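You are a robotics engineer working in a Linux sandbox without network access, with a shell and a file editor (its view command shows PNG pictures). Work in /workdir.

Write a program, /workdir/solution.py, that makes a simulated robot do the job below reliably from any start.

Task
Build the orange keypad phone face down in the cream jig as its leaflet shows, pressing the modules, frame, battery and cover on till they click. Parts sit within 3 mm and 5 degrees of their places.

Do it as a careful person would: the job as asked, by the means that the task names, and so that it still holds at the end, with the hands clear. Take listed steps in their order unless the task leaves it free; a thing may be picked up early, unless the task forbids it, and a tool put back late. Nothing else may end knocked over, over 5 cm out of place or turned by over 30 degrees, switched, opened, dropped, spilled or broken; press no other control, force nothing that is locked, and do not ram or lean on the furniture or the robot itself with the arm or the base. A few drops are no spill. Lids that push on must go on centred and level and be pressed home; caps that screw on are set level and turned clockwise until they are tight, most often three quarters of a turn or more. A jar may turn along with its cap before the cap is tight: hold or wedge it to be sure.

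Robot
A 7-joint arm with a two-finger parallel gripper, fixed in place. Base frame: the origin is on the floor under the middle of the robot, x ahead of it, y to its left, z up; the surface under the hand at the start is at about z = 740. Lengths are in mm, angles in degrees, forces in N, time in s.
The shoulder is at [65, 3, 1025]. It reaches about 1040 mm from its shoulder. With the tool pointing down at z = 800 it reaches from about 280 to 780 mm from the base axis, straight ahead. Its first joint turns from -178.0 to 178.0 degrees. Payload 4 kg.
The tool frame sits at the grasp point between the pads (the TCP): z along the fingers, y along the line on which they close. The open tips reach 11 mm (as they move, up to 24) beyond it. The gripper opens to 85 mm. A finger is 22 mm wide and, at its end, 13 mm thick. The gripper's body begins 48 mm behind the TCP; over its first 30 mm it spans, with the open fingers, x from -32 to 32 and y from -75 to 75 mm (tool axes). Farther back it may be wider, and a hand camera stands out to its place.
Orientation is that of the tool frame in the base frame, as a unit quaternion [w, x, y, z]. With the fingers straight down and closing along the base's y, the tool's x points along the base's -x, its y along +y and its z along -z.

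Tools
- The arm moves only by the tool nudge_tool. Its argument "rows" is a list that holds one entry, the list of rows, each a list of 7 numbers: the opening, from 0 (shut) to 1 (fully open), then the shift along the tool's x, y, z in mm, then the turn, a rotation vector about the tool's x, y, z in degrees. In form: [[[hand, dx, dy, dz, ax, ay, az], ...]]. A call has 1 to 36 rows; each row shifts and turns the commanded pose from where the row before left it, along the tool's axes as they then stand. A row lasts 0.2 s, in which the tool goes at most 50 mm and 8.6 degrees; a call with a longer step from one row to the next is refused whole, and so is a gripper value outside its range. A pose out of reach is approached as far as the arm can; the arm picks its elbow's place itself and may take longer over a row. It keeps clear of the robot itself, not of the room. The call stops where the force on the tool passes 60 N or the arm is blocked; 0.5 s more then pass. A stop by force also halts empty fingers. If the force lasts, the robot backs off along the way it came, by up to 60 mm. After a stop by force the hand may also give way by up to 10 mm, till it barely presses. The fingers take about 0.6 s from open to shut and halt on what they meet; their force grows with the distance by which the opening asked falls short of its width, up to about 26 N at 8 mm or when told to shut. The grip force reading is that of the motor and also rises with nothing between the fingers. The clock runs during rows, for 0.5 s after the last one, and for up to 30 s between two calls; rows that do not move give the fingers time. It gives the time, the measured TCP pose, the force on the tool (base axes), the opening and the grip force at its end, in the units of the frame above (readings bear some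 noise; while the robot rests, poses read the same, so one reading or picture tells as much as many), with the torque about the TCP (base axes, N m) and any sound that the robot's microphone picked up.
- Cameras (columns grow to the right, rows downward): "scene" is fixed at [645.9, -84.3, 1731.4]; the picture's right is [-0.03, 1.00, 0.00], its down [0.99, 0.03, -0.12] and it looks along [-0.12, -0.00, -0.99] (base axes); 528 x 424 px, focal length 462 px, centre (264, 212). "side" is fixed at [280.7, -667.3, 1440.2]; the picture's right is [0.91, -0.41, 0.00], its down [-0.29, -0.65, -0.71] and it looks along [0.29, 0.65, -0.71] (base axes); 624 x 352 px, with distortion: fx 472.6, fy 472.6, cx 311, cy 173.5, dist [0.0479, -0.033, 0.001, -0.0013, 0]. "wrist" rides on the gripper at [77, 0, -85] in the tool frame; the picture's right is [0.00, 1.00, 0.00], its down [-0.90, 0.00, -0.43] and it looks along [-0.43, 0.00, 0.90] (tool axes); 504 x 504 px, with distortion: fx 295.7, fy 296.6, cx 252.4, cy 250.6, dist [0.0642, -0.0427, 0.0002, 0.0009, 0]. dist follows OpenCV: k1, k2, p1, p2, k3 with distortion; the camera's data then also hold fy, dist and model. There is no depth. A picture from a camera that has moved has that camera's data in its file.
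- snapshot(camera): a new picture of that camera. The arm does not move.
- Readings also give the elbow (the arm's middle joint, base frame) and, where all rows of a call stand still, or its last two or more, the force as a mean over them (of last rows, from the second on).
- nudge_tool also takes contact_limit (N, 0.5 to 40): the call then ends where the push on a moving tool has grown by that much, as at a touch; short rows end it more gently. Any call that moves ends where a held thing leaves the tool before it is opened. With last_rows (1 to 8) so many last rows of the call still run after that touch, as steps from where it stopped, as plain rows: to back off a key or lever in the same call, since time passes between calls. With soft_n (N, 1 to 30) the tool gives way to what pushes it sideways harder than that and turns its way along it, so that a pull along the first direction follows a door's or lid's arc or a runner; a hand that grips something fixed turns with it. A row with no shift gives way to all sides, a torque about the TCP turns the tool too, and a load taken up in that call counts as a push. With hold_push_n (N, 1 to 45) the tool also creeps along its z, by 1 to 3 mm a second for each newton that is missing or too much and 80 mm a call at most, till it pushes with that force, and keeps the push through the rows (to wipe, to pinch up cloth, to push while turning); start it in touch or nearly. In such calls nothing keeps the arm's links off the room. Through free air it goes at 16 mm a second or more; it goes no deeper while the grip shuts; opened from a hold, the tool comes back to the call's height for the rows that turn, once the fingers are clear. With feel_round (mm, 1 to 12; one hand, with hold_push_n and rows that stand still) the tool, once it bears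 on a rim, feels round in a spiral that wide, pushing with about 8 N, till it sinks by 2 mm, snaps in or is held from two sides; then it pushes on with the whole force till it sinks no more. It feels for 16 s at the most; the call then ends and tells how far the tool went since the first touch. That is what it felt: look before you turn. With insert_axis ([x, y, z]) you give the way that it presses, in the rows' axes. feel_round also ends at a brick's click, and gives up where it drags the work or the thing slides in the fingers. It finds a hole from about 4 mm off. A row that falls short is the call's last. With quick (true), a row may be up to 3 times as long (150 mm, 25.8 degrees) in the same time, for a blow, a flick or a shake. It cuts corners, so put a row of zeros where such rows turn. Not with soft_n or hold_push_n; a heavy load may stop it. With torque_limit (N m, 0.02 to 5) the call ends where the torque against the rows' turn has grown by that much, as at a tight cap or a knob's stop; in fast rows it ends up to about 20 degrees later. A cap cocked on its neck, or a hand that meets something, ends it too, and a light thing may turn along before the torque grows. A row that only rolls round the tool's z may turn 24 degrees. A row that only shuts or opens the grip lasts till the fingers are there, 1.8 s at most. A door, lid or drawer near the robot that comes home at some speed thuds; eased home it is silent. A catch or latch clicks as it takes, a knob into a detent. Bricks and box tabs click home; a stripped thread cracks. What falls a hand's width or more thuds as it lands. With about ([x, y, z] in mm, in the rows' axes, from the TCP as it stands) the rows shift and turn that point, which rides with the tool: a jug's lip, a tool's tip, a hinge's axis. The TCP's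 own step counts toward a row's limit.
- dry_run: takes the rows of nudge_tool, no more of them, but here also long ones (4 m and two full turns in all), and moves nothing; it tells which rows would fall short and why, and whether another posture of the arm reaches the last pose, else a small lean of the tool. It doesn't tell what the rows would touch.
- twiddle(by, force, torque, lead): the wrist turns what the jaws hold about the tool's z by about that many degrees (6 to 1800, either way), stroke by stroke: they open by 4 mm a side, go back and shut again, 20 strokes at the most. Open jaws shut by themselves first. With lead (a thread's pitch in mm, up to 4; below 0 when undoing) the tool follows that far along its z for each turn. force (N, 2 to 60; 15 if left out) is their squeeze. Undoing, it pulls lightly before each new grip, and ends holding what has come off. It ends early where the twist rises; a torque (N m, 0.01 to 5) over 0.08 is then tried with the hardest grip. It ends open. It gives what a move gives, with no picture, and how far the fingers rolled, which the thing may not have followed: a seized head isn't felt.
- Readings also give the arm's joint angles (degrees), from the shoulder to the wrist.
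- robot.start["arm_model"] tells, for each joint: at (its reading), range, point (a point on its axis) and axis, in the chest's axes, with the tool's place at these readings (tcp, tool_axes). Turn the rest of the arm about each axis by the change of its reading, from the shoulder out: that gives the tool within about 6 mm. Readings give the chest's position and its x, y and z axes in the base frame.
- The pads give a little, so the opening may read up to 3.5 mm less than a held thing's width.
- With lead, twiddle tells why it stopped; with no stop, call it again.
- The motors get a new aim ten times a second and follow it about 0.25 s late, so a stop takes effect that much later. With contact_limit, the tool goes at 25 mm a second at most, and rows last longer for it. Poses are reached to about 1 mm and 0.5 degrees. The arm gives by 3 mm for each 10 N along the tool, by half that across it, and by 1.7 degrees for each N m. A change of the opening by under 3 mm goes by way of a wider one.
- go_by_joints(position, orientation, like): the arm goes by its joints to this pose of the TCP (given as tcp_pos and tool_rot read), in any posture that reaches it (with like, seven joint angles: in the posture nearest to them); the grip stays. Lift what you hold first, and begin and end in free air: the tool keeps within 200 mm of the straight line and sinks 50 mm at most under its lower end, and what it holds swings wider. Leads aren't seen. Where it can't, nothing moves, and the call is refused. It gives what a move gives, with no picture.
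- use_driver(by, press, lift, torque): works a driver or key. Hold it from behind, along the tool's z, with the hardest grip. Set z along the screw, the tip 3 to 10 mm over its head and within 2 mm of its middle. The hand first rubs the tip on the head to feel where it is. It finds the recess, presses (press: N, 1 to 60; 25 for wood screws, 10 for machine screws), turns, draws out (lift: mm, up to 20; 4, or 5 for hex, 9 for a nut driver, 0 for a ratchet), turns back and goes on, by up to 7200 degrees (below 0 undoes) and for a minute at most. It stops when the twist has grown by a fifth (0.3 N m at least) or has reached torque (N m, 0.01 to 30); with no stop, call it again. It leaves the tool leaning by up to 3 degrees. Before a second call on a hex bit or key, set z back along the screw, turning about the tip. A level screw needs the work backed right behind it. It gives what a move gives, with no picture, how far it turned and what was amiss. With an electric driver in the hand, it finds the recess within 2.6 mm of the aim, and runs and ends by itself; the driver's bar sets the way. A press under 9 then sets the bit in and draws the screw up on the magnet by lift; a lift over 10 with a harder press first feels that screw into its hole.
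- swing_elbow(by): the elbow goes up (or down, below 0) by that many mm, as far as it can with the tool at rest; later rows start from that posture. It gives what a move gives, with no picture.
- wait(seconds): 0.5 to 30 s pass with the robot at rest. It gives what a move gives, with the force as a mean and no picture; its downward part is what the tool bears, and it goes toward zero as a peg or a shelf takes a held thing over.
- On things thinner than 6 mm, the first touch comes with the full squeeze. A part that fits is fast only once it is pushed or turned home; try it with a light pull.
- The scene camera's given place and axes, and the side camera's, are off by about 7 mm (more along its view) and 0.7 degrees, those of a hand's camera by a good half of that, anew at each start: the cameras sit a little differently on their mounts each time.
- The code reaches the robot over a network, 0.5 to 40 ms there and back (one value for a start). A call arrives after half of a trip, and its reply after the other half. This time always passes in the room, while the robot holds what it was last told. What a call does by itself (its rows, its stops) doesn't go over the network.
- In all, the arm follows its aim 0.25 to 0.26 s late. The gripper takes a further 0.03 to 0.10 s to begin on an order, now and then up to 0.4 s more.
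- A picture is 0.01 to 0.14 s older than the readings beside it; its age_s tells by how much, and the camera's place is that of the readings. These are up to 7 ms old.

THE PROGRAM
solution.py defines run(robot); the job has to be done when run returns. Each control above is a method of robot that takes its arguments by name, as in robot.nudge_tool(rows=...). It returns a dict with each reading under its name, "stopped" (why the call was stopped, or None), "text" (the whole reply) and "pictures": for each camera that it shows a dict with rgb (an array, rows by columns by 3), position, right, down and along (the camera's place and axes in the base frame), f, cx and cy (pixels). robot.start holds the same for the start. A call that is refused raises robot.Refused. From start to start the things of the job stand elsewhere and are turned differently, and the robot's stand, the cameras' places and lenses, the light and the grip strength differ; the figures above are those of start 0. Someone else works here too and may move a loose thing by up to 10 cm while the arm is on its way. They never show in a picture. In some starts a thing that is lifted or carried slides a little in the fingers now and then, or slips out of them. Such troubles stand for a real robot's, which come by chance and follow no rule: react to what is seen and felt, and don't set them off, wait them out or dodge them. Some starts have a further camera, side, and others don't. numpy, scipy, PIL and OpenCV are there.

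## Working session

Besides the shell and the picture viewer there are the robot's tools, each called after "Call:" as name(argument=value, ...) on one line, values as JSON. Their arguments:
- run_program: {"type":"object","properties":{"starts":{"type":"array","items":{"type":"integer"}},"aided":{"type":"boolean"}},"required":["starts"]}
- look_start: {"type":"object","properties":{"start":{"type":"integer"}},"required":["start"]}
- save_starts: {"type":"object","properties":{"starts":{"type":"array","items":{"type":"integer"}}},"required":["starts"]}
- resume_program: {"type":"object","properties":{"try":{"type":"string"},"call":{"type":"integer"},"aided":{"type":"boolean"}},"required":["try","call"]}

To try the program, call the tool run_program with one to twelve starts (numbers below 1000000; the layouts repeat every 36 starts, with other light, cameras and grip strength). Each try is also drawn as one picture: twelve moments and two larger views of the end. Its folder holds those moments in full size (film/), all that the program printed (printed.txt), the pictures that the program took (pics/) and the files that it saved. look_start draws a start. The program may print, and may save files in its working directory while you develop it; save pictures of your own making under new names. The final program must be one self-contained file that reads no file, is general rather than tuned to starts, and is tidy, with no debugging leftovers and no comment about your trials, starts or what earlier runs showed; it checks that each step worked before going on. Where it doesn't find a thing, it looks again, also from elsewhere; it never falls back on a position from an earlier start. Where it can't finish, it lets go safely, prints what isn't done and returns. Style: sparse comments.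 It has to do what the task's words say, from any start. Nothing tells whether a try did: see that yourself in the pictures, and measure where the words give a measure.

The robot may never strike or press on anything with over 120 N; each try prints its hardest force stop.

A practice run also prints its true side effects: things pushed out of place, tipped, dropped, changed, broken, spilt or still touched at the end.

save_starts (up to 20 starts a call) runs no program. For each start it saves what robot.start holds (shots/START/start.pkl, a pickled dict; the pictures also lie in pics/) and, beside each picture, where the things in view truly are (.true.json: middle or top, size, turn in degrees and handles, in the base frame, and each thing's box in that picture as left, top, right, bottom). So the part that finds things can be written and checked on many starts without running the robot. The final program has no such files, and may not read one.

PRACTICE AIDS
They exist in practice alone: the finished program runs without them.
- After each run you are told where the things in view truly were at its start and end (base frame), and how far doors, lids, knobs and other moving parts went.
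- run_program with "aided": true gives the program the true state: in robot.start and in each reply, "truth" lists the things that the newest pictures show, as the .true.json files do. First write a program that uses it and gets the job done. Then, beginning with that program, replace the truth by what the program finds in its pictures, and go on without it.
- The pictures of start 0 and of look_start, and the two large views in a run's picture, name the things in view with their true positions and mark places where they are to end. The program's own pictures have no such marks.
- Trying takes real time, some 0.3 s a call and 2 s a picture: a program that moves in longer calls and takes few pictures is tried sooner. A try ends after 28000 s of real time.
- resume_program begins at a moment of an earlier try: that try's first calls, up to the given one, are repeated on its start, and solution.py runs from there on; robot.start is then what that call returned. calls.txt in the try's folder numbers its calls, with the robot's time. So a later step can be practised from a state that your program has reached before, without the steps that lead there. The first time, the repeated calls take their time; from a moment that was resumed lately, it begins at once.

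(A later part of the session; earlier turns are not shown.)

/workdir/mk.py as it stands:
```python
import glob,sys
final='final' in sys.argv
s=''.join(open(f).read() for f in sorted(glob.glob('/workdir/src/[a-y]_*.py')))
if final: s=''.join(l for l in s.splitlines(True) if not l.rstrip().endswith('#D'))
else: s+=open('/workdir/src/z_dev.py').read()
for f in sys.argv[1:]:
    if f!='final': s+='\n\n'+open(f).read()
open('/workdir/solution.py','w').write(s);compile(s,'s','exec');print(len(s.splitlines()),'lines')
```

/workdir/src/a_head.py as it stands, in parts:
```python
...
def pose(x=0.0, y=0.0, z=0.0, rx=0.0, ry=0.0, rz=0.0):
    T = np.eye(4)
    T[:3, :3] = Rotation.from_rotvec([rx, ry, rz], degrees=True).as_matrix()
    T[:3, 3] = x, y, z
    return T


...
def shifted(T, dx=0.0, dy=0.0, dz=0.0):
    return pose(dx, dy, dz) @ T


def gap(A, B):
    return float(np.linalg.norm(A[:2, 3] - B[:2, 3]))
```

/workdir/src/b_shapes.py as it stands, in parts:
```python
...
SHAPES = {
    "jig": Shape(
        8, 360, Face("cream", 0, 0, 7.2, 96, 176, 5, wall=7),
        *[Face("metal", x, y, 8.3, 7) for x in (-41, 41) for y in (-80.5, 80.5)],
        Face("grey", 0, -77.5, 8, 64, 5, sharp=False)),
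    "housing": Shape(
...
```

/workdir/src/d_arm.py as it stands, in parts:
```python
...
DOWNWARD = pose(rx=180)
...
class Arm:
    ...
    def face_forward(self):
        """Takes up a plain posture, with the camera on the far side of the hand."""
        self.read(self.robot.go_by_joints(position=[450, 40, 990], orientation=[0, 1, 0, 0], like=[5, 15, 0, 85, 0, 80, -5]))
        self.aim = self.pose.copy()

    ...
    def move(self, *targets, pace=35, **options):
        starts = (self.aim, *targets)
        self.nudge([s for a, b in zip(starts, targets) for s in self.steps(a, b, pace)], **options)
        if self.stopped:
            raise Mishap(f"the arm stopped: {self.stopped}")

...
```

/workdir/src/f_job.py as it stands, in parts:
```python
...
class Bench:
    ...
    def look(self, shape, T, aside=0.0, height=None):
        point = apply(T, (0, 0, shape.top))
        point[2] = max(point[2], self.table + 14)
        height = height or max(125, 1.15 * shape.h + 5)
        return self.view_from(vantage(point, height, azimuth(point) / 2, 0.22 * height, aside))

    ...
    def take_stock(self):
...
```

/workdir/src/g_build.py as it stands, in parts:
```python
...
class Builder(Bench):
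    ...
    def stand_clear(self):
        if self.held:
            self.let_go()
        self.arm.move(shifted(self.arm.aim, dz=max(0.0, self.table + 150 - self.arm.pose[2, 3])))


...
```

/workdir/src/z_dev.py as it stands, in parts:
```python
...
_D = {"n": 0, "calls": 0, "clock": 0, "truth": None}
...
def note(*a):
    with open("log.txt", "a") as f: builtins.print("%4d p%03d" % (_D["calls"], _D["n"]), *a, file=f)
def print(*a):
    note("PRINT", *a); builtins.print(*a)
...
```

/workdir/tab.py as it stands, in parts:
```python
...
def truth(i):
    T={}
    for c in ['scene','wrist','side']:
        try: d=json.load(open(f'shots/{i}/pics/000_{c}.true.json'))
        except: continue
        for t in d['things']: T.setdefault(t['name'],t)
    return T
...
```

```bash
cd /workdir; cat src/g_build.py src/z_dev.py; cat dev.py show.py det.py tab.py
```

```text
# ---------------------------------------------------------------- building the phone

class Builder(Bench):
    def crowding(self, name, tool, width):
        """A cost for fingers that come near other things, and for a low hand beyond the trays."""
        fingers = apply(tool, [(x, side * (width / 2 + y), tip_reach(width)) for x, y in FINGER for side in (-1, 1)])
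        things = [(SHAPES[other], T, 0, SHAPES[other].height) for other, T in self.where.items() if other != name]
        things += [(SHAPES[other], T, 3, 0) for other, T in self.nests.items()]
        cost = 0.0
        for shape, T, inset, height in things:
            own = apply(inv(T), fingers)
            cost += 3 * max(0.0, 2 - np.maximum(shape.distance(own[:, :2]) + inset, own[:, 2] - height).min())
        trays = cv2.convexHull(np.float32([p[:2] for shape, T, _, _ in things for p in apply(T, shape.corners)]))
        hand = [(x, y * (49 + 0.35 * width), -48) for x in (-32, 32) for y in (-1, 1)] + [(95, 0, -70)]
        beyond = [max(0.0, -cv2.pointPolygonTest(trays, (x, y), True) - 40) * np.clip((self.table + 90 - z) / 20, 0, 1)
                  for x, y, z in apply(tool, hand)]
        return cost + max(beyond) / 5

    def rest_for(self, name):
        return self.nests[PARTS[name].spare if PARTS[name].spare in self.fitted else name]

    def choose_grip(self, name, to_seat, failed):
        T = self.where[name]

        def cost(base, grip):
            final = to_seat and grip.final
            goal = self.phone @ PARTS[name].seat if final else self.rest_for(name)
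            tried = sum(np.allclose(grip.tool[:2], other.tool[:2], atol=3) and grip.width == other.width
                        and grip.tool[0, 0] * other.tool[0, 0] + grip.tool[1, 0] * other.tool[1, 0] > 0.9 for other in failed)
            return (base + 4 * (not final) + 3 * tried + strain(T @ grip.tool) + strain(goal @ grip.tool)
                    + self.crowding(name, T @ grip.tool, grip.width))

        best = min(grips_for(name, self.on_nest(T)), key=lambda item: cost(*item))
        note("  grip", best[1].label, round(cost(*best), 1))  #D
        return best[1]

    def holding(self):
        return self.arm.opening > self.grip.width - 3.5

    def pick(self, name, grip):
        arm, shape, T = self.arm, SHAPES[name], self.where[name]
        arm.hand = hand_for(grip.width + 11)
        self.travel(T @ grip.tool @ pose(z=-shape.height - 6))
        seen, agree = fit([self.snapshot()], shape, T, (50, 50, 0, 0, 0, 0 if shape.small else 50), (4, 3, 2, 1.5))
        note("  before", S(inv(T) @ seen), round(agree, 2))  #D
        if agree < 0.4 or gap(seen, T) > 2:
            raise Mishap(f"the {name} is no longer where it was")
        T = self.where[name] = shifted(T, *(seen[:3, 3] - T[:3, 3]) / 2)
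        target = T @ grip.tool
        arm.move(target @ pose(z=-1), pace=2.5, contact_limit=3)
        arm.settle(target, (1.0, 0.7, 0.4))
        arm.set_opening(*(max(0, grip.width + extra) for extra in (2, -1.5, -5, -9)))
        off = inv(target) @ arm.pose
        self.held, self.grip = name, grip
        self.hold = inv(grip.tool @ pose(off[0, 3], 0, off[2, 3], ry=turn_of(off)[1]))
        note("  shut", arm.opening, arm.force, off[:3, 3])  #D
        if not self.holding() or arm.opening > grip.width + 2:
            self.release()
            raise Mishap(f"the grip on the {name} missed")
        arm.withdraw(12)
        if not self.holding():
            raise Mishap(f"the {name} slipped out")

    def release(self):
        """Opens the fingers a little, where they are, and draws them off."""
        arm, name, width = self.arm, self.held, max(self.arm.opening, self.grip.width)
        if self.holding():
            self.where[name] = arm.pose @ self.hold
        arm.set_opening(width - 2.5, width + 1, width + 4.5)
        self.held = None
        arm.withdraw(SHAPES[name].height + 6)

    def set_down(self):
        target = self.rest_for(self.held) @ inv(self.hold)
        self.travel(shifted(target, dz=10))
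        self.arm.move(shifted(target, dz=4), pace=2.5, contact_limit=3)
        self.arm.push(2.5, calls=5)
        note("  down", S(inv(self.rest_for(self.held)) @ self.arm.pose @ self.hold), self.arm.opening)  #D
        self.arm.ease()
        self.release()

    def let_go(self):
        """Frees the hand after a mishap."""
        for _ in range(3):
            try:
                if self.held and not self.holding():
                    self.where[self.held] = pose(*(self.arm.pose @ self.hold)[:2, 3], self.table + NEST_HEIGHT,
                                                 rz=yaw_of(self.where[self.held]))
                    self.held = None
                self.arm.withdraw(12)
                if self.held:
                    self.set_down()
                return
            except Mishap as why:
                print(why)
        if self.held:
            self.arm.push(2.5, calls=8)
            self.release()

    def check_hold(self, name):
        """Measures how the part sits between the pads."""
        shape, view = SHAPES[name], self.snapshot()
        expected = view.tool @ self.hold
        T, agree = fit([view], shape, expected, (50, 50, 0, 0, 0, 0 if shape.small else 50))
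        slid = gap(T, expected) > (1.2 if shape.small else 2.5)
        note("  hold", S(inv(expected) @ T), round(agree, 2), self.arm.opening)  #D
        if not shape.small:
            off = inv(T) @ fit([view], shape, T, FREE)[0]
            slid |= tilt_of(off) > 2.5 or abs(off[2, 3]) > 1.3
            note("  hold free", S(off))  #D
        if slid or agree < 0.55 or not self.holding():
            raise Mishap(f"the {name} has slid in the fingers")
        self.hold = inv(view.tool) @ T

    def insert(self, name):
        arm, part, snaps = self.arm, PARTS[name], self.arm.snaps
        seat = self.phone @ part.seat
        self.travel(shifted(seat @ inv(self.hold), dz=part.hover + 7))
        self.check_hold(name)
        for dx, dy in ((0, -0.3), (0, 0.4), (0, -1), (0.7, -0.3), (-0.7, -0.3), (0, 1.1), (0, -1.7)):
            over = seat @ pose(dx, dy, part.hover) @ inv(self.hold)
            arm.move(over, pace=4)
            arm.settle(over, (0.3, 0.3, 1.0))
            note("  hover", S(inv(seat) @ arm.pose @ self.hold))  #D
            arm.push(3)
            note("  push3", S(inv(seat) @ arm.pose @ self.hold), arm.force)  #D
            arm.push(6)
            note("  push6", S(inv(seat) @ arm.pose @ self.hold), arm.force, arm.snaps - snaps)  #D
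            home = arm.snaps > snaps or (inv(seat) @ arm.pose @ self.hold)[2, 3] < part.proud + 0.5
            arm.ease()
            if not self.holding():
                raise Mishap(f"the {name} slipped out")
            if home:
                self.release()
                return
            arm.move(arm.aim @ pose(z=-3), soft_n=30, pace=2)
        raise Mishap(f"the {name} does not go in")

    def press(self, name, forces):
        """Presses on a part with shut fingers, no harder than it takes to snap. Tells how high it then stands."""
        arm, snaps = self.arm, self.arm.snaps
        spot = self.phone @ PARTS[name].seat @ pose(*PARTS[name].spot, rz=90)
        arm.hand = 0.0
        self.travel(spot @ pose(z=tip_reach(0) + 5) @ DOWNWARD)
        for force in forces:
            arm.push(force)
            height = arm.tips - spot[2, 3]
            note("  press", force, round(height, 2), arm.force, arm.snaps - snaps)  #D
            if arm.snaps > snaps:
                break
        arm.ease()
        arm.withdraw(10)
        return height

    def inspect(self, name):
        """Looks whether a part lies on its seat, and brings the phone's pose up to date."""
        view = self.look(SHAPES["housing"], self.phone @ pose(z=PARTS[name].seat[2, 3]))
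        seat = self.phone @ PARTS[name].seat
        T, agree = fit([view], SHAPES[name], seat, LEVEL, (4, 3, 2, 1.5, 1.5))
        turned = abs(wrap(yaw_of(T) - yaw_of(seat)))
        note("  inspect", S(inv(seat) @ T), round(agree, 2), round(colour_match(view, SHAPES[name], T), 2))  #D
        if agree < 0.4 or gap(T, seat) > 2 or turned > (6 if SHAPES[name].small else 2.5):
            return False
        self.where[name] = T
        order = self.fitted + [name]
        base = [other for other in order if SHAPES[other].long][-1]
        T, agree = fit([view], SHAPES[base], self.phone @ PARTS[base].seat, LEVEL, (3, 2, 1.5, 1.5),
                       self.hidden_by(order[order.index(base) + 1:]))
        note("  base", base, S(inv(self.phone @ PARTS[base].seat) @ T), round(agree, 2))  #D
        if agree > 0.5:
            self.phone = T @ inv(PARTS[base].seat)
        return True

    def secure(self, name, snaps):
        """Makes sure that a part which has been let go on its seat is home."""
        part = PARTS[name]
        seen = self.inspect(name)
        if part.snaps and self.arm.snaps > snaps:
            return True
        if not seen or not part.spot:
            return seen
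        height = self.press(name, (4, 8, 14, 22, 30) if part.snaps else (4,))
        home = self.arm.snaps > snaps if part.snaps else height < 0.6
        return self.inspect(name) and home or part.snaps and home

    def clear_jig(self):
        """The frame has been left lying about: it goes on its own nest before the work begins."""
        failed = []
        for _ in range(8):
            try:
                T = self.locate("frame")
                if gap(T, self.nests["frame"]) < 12 and abs(wrap(yaw_of(T) - yaw_of(self.nests["frame"]))) < 10:
                    return
                failed.append(self.choose_grip("frame", False, failed))
                self.pick("frame", failed[-1])
                self.set_down()
                failed.pop()
            except Mishap as why:
                print(why)
                self.let_go()
        raise Unfinished("the frame could not be moved out of the way")

    def find_seat(self):
        """Measures the jig by sight, and its height by touch."""
        arm, jig = self.arm, self.locate("jig")
        view = self.snapshot()

        def darkness(y):
            lines = [[(x, y + dy, JIG_HEIGHT) for x in range(-28, 29)] for dy in (0, 6.5 * np.sign(y))]
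            label, margin = view.sample(view.project(apply(jig, lines))).mean(axis=(1, 2))
            return 1 - label / margin

        note("  label", round(darkness(-77.5), 2), round(darkness(77.5), 2))  #D
        if darkness(77.5) > darkness(-77.5):
            self.where["jig"] = jig = jig @ pose(rz=180)
        arm.hand = 0.0
        self.travel(jig @ pose(z=JIG_HEIGHT + tip_reach(0) + 8, rz=90) @ DOWNWARD)
        if not arm.push(3, calls=4):
            raise Unfinished("the jig was not felt where it was seen")
        dz = arm.tips + 0.1 - self.table - JIG_HEIGHT
        note("  touch", round(dz, 2))  #D
        arm.withdraw(10)
        self.correct_height(dz)
        self.table += dz
        self.phone = self.where["jig"] @ pose(z=JIG_HEIGHT)

    def fit_part(self, name):
        failed = []
        for _ in range(10):
            try:
                T, snaps = self.locate(name), self.arm.snaps
                if gap(T, self.phone @ PARTS[name].seat) < 2 and self.secure(name, snaps):
                    return
                grip = self.choose_grip(name, True, failed)
                failed.append(grip)
                self.pick(name, grip)
                failed.clear()
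                if not grip.final:
                    self.set_down()
                    continue
                self.insert(name)
                if self.secure(name, snaps):
                    return
                print(f"the {name} is not home yet")
            except Mishap as why:
                print(why)
                self.let_go()
        raise Unfinished(f"the {name} could not be fitted")

    def build(self):
        self.arm.face_forward()
        self.take_stock()
        self.clear_jig()
        self.find_seat()
        for name in PARTS:
            note("==", name)  #D
            self.fit_part(name)
            self.fitted.append(name)

    def stand_clear(self):
        if self.held:
            self.let_go()
        self.arm.move(shifted(self.arm.aim, dz=max(0.0, self.table + 150 - self.arm.pose[2, 3])))


def run(robot):
    builder = Builder(robot)
    try:
        builder.build()
    except (Mishap, Unfinished, robot.Refused) as why:
        print(f"Stopped: {why}. Not fitted: {', '.join(name for name in PARTS if name not in builder.fitted)}.")
    else:
        print("The phone is built.")
    try:
        builder.stand_clear()
    except (Mishap, robot.Refused) as why:
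        print(f"The hand could not be raised: {why}")


import pickle, builtins
np.set_printoptions(precision=2, suppress=True, linewidth=200)
_D = {"n": 0, "calls": 0, "clock": 0, "truth": None}
_KNOWN = {'clock','tcp_pos','tool_rot','wrist_force','mean force','torque','width','grasp_force','joint angles','elbow',"joints allow a turn about the tool's z of",'chest position','chest axes'}
def S(T): return '(%.2f %.2f %.2f | %.1f %.1f %.2f)' % (*T[:3, 3], *turn_of(pose(rz=-yaw_of(T)) @ T)[:2], yaw_of(T))
def note(*a):
    with open("log.txt", "a") as f: builtins.print("%4d p%03d" % (_D["calls"], _D["n"]), *a, file=f)
def print(*a):
    note("PRINT", *a); builtins.print(*a)
def note_reply(arm, reply):
    _D["calls"] += reply.get("clock", 0) > 0
    extra = [l for l in reply.get("text", "").split("\n") if l.split(":")[0] not in _KNOWN]
    if extra and _D["calls"]: note("    !", extra, reply.get("stopped"), arm.pose[:3, 3], arm.opening)
def note_picture(bench, reply):
    picture = reply['pictures']['wrist']
    _D["n"] += 1; _D["calls"] += 1
    pickle.dump({"pictures": {"wrist": picture}, "arm": {"tcp_pos": bench.arm.pose[:3, 3], "width": bench.arm.opening}, "place": bench.mount.place, "truth": reply.get("truth")}, open("%03d.pkl" % _D["n"], "wb"))
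import pickle,glob,os,sys,json,time
_src=''.join(open(f).read() for f in sorted(glob.glob('/workdir/src/[a-y]_*.py')))
exec(compile(_src,'src','exec'))
exec(open('/workdir/src/z_dev.py').read())
print=note=builtins.print
np.set_printoptions(precision=2,suppress=True,linewidth=160)
def loadview(f,mount=None):
    d=pickle.load(open(f,'rb'))
    if mount is None: mount=Mount();mount.place=d['place']
    v=View(d['pictures']['wrist'],d['arm']['tcp_pos'],d['arm']['width'],mount);v.name=os.path.basename(f)[:-4];v.rgb=d['pictures']['wrist']['rgb'];v.truth=d.get('truth');return v
def overlay(v,items,scale=3,crop=True,size=None):
    im=cv2.resize(v.rgb,None,fx=scale,fy=scale,interpolation=cv2.INTER_CUBIC);U=[]
    for sh,T in items:
        e=Edges(v,sh,T,1.5)
        if not len(e.points): continue
        uv=v.project(apply(T,e.points));ok=(abs(e.misfit(T))<.8)&(e.weight>0);U.append(uv)
        for p,k in zip((uv+.5)*scale-.5,ok): cv2.circle(im,(int(round(p[0])),int(round(p[1]))),1,(0,255,255) if k else (255,0,255),-1)
    if crop and U:
        U=np.concatenate(U);a=np.maximum(U.min(0)-10,0)*scale;b=(U.max(0)+10)*scale;im=im[int(a[1]):int(b[1]),int(a[0]):int(b[0])]
    return im
def sheet(ims,cols,size,f='/workdir/v/o.png',labels=None):
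    W,H=size;rows=(len(ims)+cols-1)//cols;o=np.zeros((rows*H,cols*W,3),np.uint8)
    for i,im in enumerate(ims):
        s=min(W/im.shape[1],H/im.shape[0]);im=cv2.resize(im,(min(W,int(im.shape[1]*s)),min(H,int(im.shape[0]*s))),interpolation=cv2.INTER_AREA if s<1 else cv2.INTER_CUBIC)
        if labels: cv2.putText(im,str(labels[i]),(3,14),0,.5,(255,255,0),1)
        o[(i//cols)*H:(i//cols)*H+im.shape[0],(i%cols)*W:(i%cols)*W+im.shape[1]]=im
    cv2.imwrite(f,o[...,::-1])
NAMES={'front housing':'housing','rubber keypad':'keypad','display module':'display','earpiece':'earpiece','main board':'board','round loudspeaker':'speaker','camera block':'camera','torch lamp':'lamp','buzzer motor':'buzzer','middle frame':'frame','block battery':'battery','battery cover':'cover'}
from dev import *
import sys
def show(run,pats,cols=4,size=(450,450),crop=None):
    fs=[f for p in pats for f in sorted(glob.glob('runs/%s*/%s.pkl'%(run,p)))]
    ims=[pickle.load(open(f,'rb'))['pictures']['wrist']['rgb'] for f in fs]
    if crop: ims=[i[crop[1]:crop[3],crop[0]:crop[2]] for i in ims]
    sheet(ims,cols,size,labels=[os.path.basename(f)[:-4] for f in fs])
if __name__=='__main__':
    a=sys.argv;show(a[1],a[2].split(','),int(a[3]),(int(a[4]),int(a[4])),eval(a[5]) if len(a)>5 else None)
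from dev import *
from multiprocessing import Pool
cv2.setNumThreads(1)
class Fake(Bench):
    def __init__(s,d):
        s.mount=Mount();s.table,s.tray=740.,np.eye(4);s.where,s.nests,s.fitted={},{},[]
        s.files=sorted(glob.glob(d+'/[0-9]*.pkl'))
    def view_from(s,tool): return loadview(s.files.pop(0),s.mount)
    def locate(s,name): note('MISSING',name);s.where[name]=np.eye(4)
def one(d):
    out=[]
    global note
    import dev
    dev.note=lambda *a:out.append(' '.join(map(str,a)))
    t=time.time();b=Fake(d)
    try: b.take_stock()
    except Exception as e: out.append(repr(e))
    return d,out,time.time()-t
if __name__=='__main__':
    for d,out,t in Pool(2).map(one,[d for run in sys.argv[1:] for d in sorted(glob.glob('runs/%s*'%run))]):
        import re
        print(d,round(t),' '.join('%s %s'%(l.split()[1][:3],'/'.join(re.findall(r'\((?:np.float64\()?(0\.\d+)\)?,',l))) for l in out if 'cand' in l))
        for l in out:
            if 'cand' not in l and 'stock' not in l: print('    ',l[:150])
            elif 'cand jig' in l or 'cand frame' in l: print('    ',l[:150])
import json,pickle,numpy as np
def truth(i):
    T={}
    for c in ['scene','wrist','side']:
        try: d=json.load(open(f'shots/{i}/pics/000_{c}.true.json'))
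        except: continue
        for t in d['things']: T.setdefault(t['name'],t)
    return T
if __name__=='__main__':
    names=[]
    for i in range(36):
        for n in truth(i):
            if n not in names: names.append(n)
    for n in names:
        print(n)
        for i in range(36):
            t=truth(i).get(n)
            if t and (n in('middle frame','shell board','module board') or i<6 or t['tilt']): print('  ',i,t['centre'],t['size'],t['yaw'],t['tilt'],t['foot_top_z'],[k for k in t if k not in('name','centre','size','yaw','tilt','foot_top_z','box')])
    for i in range(36):
        d=pickle.load(open(f'shots/{i}/start.pkl','rb'))
        print(i,d['tcp_pos'],d['tool_rot'],d['joint angles'],list(d['pictures']),d['chest position'],d['pictures']['wrist']['f'],d['pictures']['wrist']['rgb'].shape)
```

```bash
cd /workdir; python - <<'E'
from tab import *
for i in range(36):
    T=truth(i); t=T.get('middle frame')
    j=[v for k,v in T.items() if 'jig' in k]
    print(i,t and (t['centre'],t['size'],t['yaw'],t['tilt'],t['foot_top_z']), j and j[0]['centre'], T['shell board']['centre'],T['shell board']['yaw'])
print(json.dumps({k:(v['centre'],v['size'],v['yaw']) for k,v in truth(26).items()},indent=0)[:3500].replace('\n',''))
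E
ls runs; ls shots/26/pics
```

```text
0 ([592.0, -94.0, 757.0], [56.0, 128.0, 14.0], -38.0, 4, [748.0, 765.0]) [] [594.0, 77.0, 746.0] -82.0
1 ([694.0, 292.0, 759.0], [56.0, 128.0, 14.0], -84.0, 0, [752.0, 766.0]) [] [619.0, 240.0, 746.0] -84.0
003_start1
004_start0
005_start1
006_start1
007_start1
008_start1
009_start1
010_start1
011_start1
012_start1
013_start1
014_start1
015_start0
015_start11
015_start13
015_start2
015_start7
015_start8
016_start0
017_start13
017_start2
017_start7
017_start8
000_scene.json
000_scene.png
000_scene.true.json
000_side.json
000_side.png
000_side.true.json
000_wrist.json
000_wrist.png
000_wrist.true.jsonTraceback (most recent call last):
  File "<stdin>", line 5, in <module>
KeyError: 'shell board'
```

View /workdir/start0/pics/000_side.png

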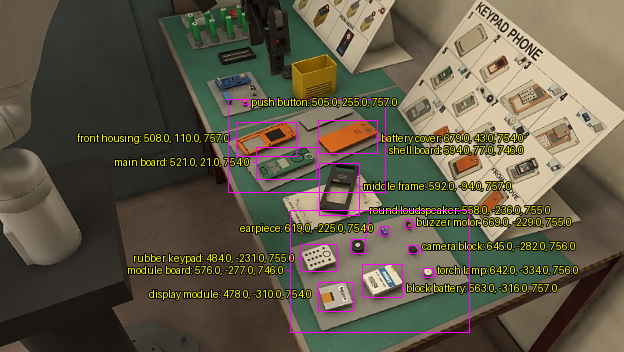

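```bash
cd /workdir; python - <<'E'
from tab import *
for i in range(36):
    T=truth(i); t=T.get('middle frame')
    g=lambda n:(T[n]['centre'][:2],T[n]['yaw']) if n in T else None
    print(i,t and (t['centre'],t['yaw'],t['tilt'],t['foot_top_z']), 'hous',g('front housing'),'key',g('rubber keypad'))
for k,v in truth(26).items(): print(k,v['centre'],v['size'],v['yaw'],v['tilt'])
E
```

```text
0 ([592.0, -94.0, 757.0], -38.0, 4, [748.0, 765.0]) hous ([508.0, 110.0], -82.0) key ([484.0, -231.0], -91.0)
1 ([694.0, 292.0, 759.0], -84.0, 0, [752.0, 766.0]) hous ([535.0, 276.0], -84.0) key ([484.0, -48.0], -90.0)
2 ([759.0, 267.0, 757.0], -1.0, 9, [740.0, 774.0]) hous ([591.0, 239.0], -91.0) key ([611.0, -90.0], -81.0)
3 ([672.0, 120.0, 752.0], 69.0, 12, [740.0, 765.0]) hous ([530.0, 344.0], -96.0) key ([556.0, -16.0], -98.0)
4 ([692.0, 61.0, 759.0], 50.0, 0, [752.0, 766.0]) hous ([496.0, 74.0], -92.0) key ([470.0, -242.0], -88.0)
5 ([653.0, 90.0, 755.0], 62.0, 7, [745.0, 765.0]) hous ([537.0, 259.0], -90.0) key ([575.0, -101.0], -76.0)
6 ([421.0, 13.0, 754.0], 55.0, 6, [740.0, 768.0]) hous ([497.0, 233.0], -90.0) key ([413.0, -155.0], -88.0)
7 ([776.0, 252.0, 754.0], -80.0, 12, [740.0, 768.0]) hous ([603.0, 194.0], -85.0) key ([586.0, -160.0], -87.0)
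8 ([524.0, 117.0, 755.0], 104.0, 9, [740.0, 770.0]) hous ([582.0, 256.0], -99.0) key ([595.0, -87.0], -98.0)
9 ([704.0, 79.0, 751.0], 29.0, 4, [740.0, 762.0]) hous ([515.0, 332.0], -96.0) key ([515.0, -63.0], -88.0)
10 ([707.0, 92.0, 754.0], -31.0, 10, [740.0, 767.0]) hous ([560.0, 318.0], -86.0) key ([561.0, -36.0], -87.0)
11 ([633.0, -31.0, 754.0], -113.0, 8, [742.0, 766.0]) hous ([507.0, 169.0], -93.0) key ([524.0, -174.0], -102.0)
12 ([532.0, -1.0, 757.0], 132.0, 4, [748.0, 765.0]) hous ([494.0, 229.0], -87.0) key ([558.0, -152.0], -92.0)
13 ([765.0, 225.0, 757.0], 76.0, 7, [744.0, 771.0]) hous ([571.0, 243.0], -92.0) key ([551.0, -105.0], -75.0)
14 ([469.0, -104.0, 753.0], -159.0, 11, [740.0, 766.0]) hous ([537.0, 120.0], -91.0) key ([496.0, -277.0], -88.0)
15 ([732.0, 284.0, 753.0], 91.0, 13, [740.0, 766.0]) hous ([576.0, 240.0], -92.0) key ([595.0, -124.0], -79.0)
16 ([791.0, 182.0, 759.0], -55.0, 0, [752.0, 766.0]) hous ([610.0, 183.0], -90.0) key ([559.0, -170.0], -86.0)
17 ([607.0, -6.0, 754.0], 70.0, 3, [745.0, 764.0]) hous ([565.0, 155.0], -90.0) key ([538.0, -161.0], -92.0)
18 ([629.0, 114.0, 758.0], 17.0, 3, [748.0, 768.0]) hous ([647.0, 281.0], -97.0) key ([596.0, -66.0], -92.0)
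19 ([773.0, 213.0, 759.0], -175.0, 0, [752.0, 766.0]) hous ([580.0, 234.0], -102.0) key ([593.0, -159.0], -85.0)
20 ([497.0, -27.0, 756.0], -136.0, 4, [745.0, 767.0]) hous ([515.0, 155.0], -90.0) key ([488.0, -206.0], -94.0)
21 ([632.0, -21.0, 755.0], 4.0, 0, [748.0, 762.0]) hous ([557.0, 165.0], -90.0) key ([547.0, -229.0], -83.0)
22 ([654.0, -56.0, 755.0], 131.0, 8, [740.0, 771.0]) hous ([519.0, 185.0], -86.0) key ([477.0, -195.0], -90.0)
23 ([707.0, 47.0, 752.0], 36.0, 12, [740.0, 765.0]) hous ([544.0, 293.0], -90.0) key ([514.0, -127.0], -86.0)
24 ([723.0, 23.0, 753.0], 90.0, 8, [740.0, 766.0]) hous ([577.0, 237.0], -92.0) key ([576.0, -117.0], -86.0)
25 ([697.0, 77.0, 751.0], 98.0, 4, [740.0, 763.0]) hous ([528.0, 276.0], -92.0) key ([469.0, -113.0], -85.0)
26 ([532.0, 116.0, 753.0], -83.0, 170, [737.0, 769.0]) hous ([615.0, 255.0], -90.0) key ([557.0, -99.0], -88.0)
27 ([737.0, 218.0, 754.0], -172.0, 11, [740.0, 768.0]) hous ([515.0, 188.0], -85.0) key ([470.0, -178.0], -81.0)
28 ([813.0, -47.0, 747.0], -170.0, 0, [740.0, 754.0]) hous ([596.0, 207.0], -84.0) key ([560.0, -171.0], -83.0)
29 ([705.0, 343.0, 756.0], -98.0, 12, [740.0, 772.0]) hous ([551.0, 304.0], -86.0) key ([571.0, -30.0], -90.0)
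30 ([532.0, -70.0, 757.0], -83.0, 2, [748.0, 766.0]) hous ([551.0, 158.0], -90.0) key ([468.0, -189.0], -82.0)
31 ([619.0, 71.0, 756.0], 170.0, 2, [748.0, 764.0]) hous ([513.0, 332.0], -93.0) key ([474.0, -70.0], -90.0)
32 ([537.0, -5.0, 759.0], -135.0, 4, [748.0, 770.0]) hous ([589.0, 156.0], -96.0) key ([559.0, -207.0], -69.0)
33 ([551.0, 63.0, 756.0], -88.0, 2, [748.0, 765.0]) hous ([522.0, 258.0], -81.0) key ([466.0, -120.0], -74.0)
34 ([462.0, -9.0, 754.0], 118.0, 7, [740.0, 768.0]) hous ([504.0, 206.0], -85.0) key ([481.0, -162.0], -80.0)
35 ([633.0, -45.0, 754.0], 177.0, 4, [743.0, 765.0]) hous ([541.0, 234.0], -89.0) key ([485.0, -161.0], -92.0)
front housing [615.0, 255.0, 757.0] [56.0, 128.0, 10.0] -90.0 0
rubber keypad [557.0, -99.0, 755.0] [40.0, 50.0, 6.0] -88.0 0
display module [556.0, -179.0, 754.0] [40.0, 46.0, 4.0] -95.0 0
earpiece [693.0, -86.0, 754.0] [16.0, 8.0, 4.0] -86.0 0
main board [617.0, 164.0, 754.0] [51.0, 118.0, 3.0] -93.0 0
round loudspeaker [632.0, -100.0, 755.0] [24.0, 24.0, 7.0] -91.0 0
camera block [722.0, -141.0, 756.0] [12.0, 12.0, 8.0] -85.0 0
torch lamp [721.0, -193.0, 756.0] [14.0, 14.0, 8.0] -91.0 0
buzzer motor [743.0, -86.0, 755.0] [18.0, 7.0, 5.0] -96.0 0
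middle frame [532.0, 116.0, 753.0] [56.0, 128.0, 14.0] -83.0 170
block battery [641.0, -180.0, 757.0] [40.0, 56.0, 9.0] -87.0 0
battery cover [775.0, 165.0, 754.0] [56.0, 128.0, 4.0] -90.0 0
module board [652.0, -140.0, 746.0] [170.0, 272.0, 12.0] -91.0 0
```

```bash
cd /workdir; python - <<'E'
import cv2,numpy as np
a=cv2.imread('shots/26/pics/000_scene.png');b=cv2.imread('shots/26/pics/000_side.png')
a=cv2.resize(a,None,fx=2,fy=2,interpolation=cv2.INTER_CUBIC);b=cv2.resize(b,(1056,596),interpolation=cv2.INTER_CUBIC)
cv2.imwrite('v/o.png',np.vstack([a[100:700],b]))
E
```

```text
(no output)
```

View /workdir/v/o.png

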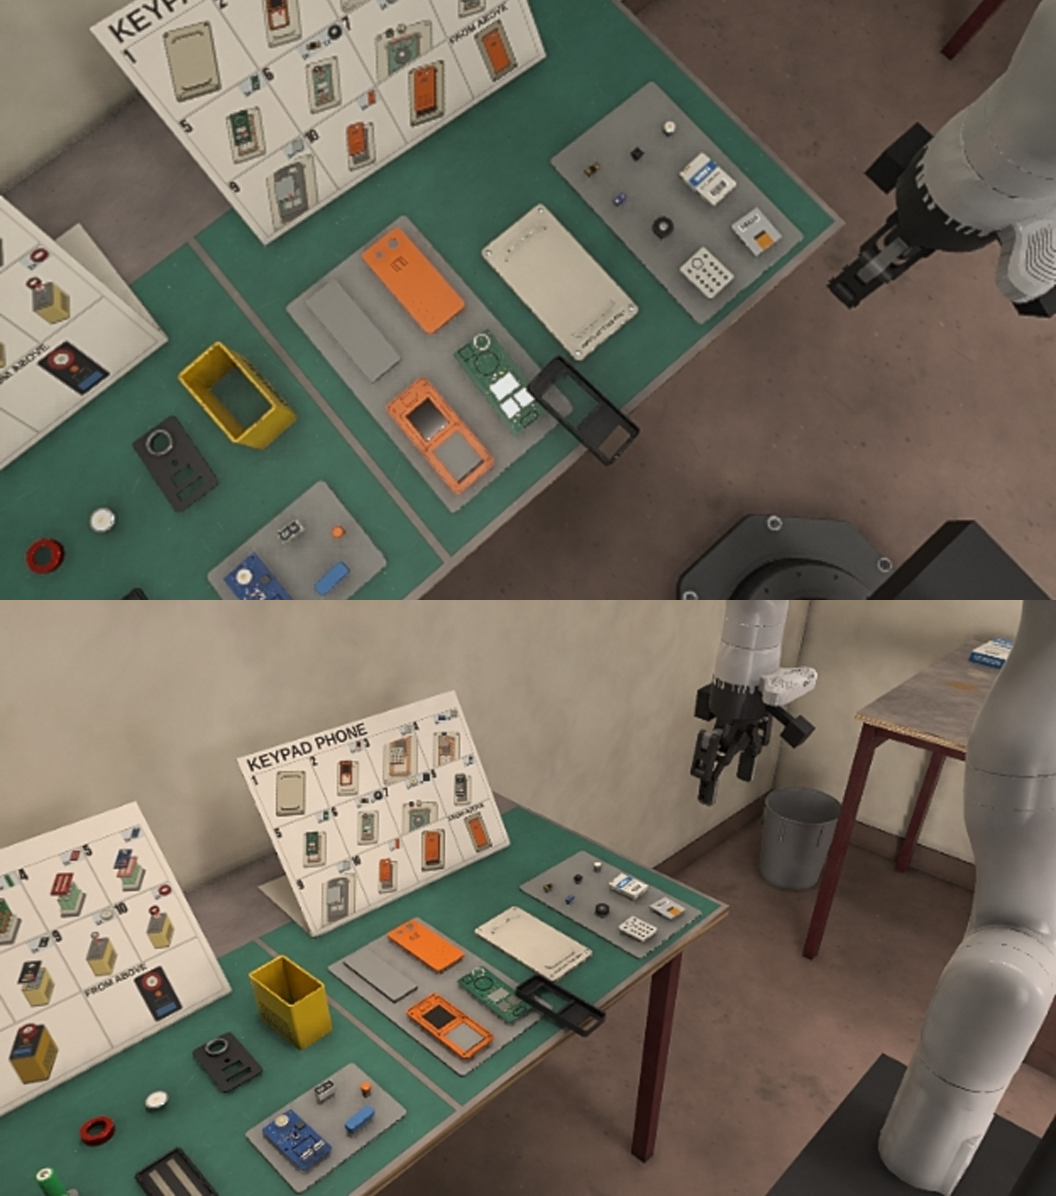

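```bash
cd /workdir; df -h . | tail -1; du -sh runs; cat > x3.py <<'E'
NAMES={'front housing':'housing','rubber keypad':'keypad','display module':'display','earpiece':'earpiece','main board':'board','round loudspeaker':'speaker','camera block':'camera','torch lamp':'lamp','buzzer motor':'buzzer','middle frame':'frame','block battery':'battery','battery cover':'cover'}
def run(robot):
    b=Builder(robot)
    truth={NAMES[t['name']]:t for t in robot.start['truth'] if t['name'] in NAMES}
    def nolocate(name):
        note('MISSING',name); t=truth.get(name)
        return pose(*t['centre'][:2],752,rz=t['yaw']) if t else pose(600,0,752)
    b.locate=nolocate
    b.arm.face_forward(); b.take_stock()
    index={}
    t=truth.get('frame'); T=pose(*t['centre'][:2],t['centre'][2]-7,rz=t['yaw']) if t else b.where['frame']
    for aside in (0,-60,60):
        b.look(SHAPES['frame'],T,aside,185); index.setdefault('frame',[]).append(_D['n'])
    b.arm.move(shifted(b.arm.aim,dz=20),pose(560,60,900)@DOWNWARD)
    for name in ('housing','board','cover','jig','keypad','display','battery','speaker','earpiece','buzzer','camera','lamp'):
        g=b.where[name]
        if name in truth and gap(g,pose(*truth[name]['centre']))>10: note('WRONG',name); g=nolocate(name)
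        for aside in (0,-55 if g[1,3]>0 else 55):
            b.look(SHAPES[name],g,aside); index.setdefault(name,[]).append(_D['n'])
    pickle.dump(dict(index=index,where=b.where,nests=b.nests,tray=b.tray,truth=truth,place=b.mount.place),open('state.pk','wb'))
    b.stand_clear()
E
python mk.py x3.py
```

```text
/dev/vda        252G  2.4G   79G   3% /
850M	runs
1204 lines
```

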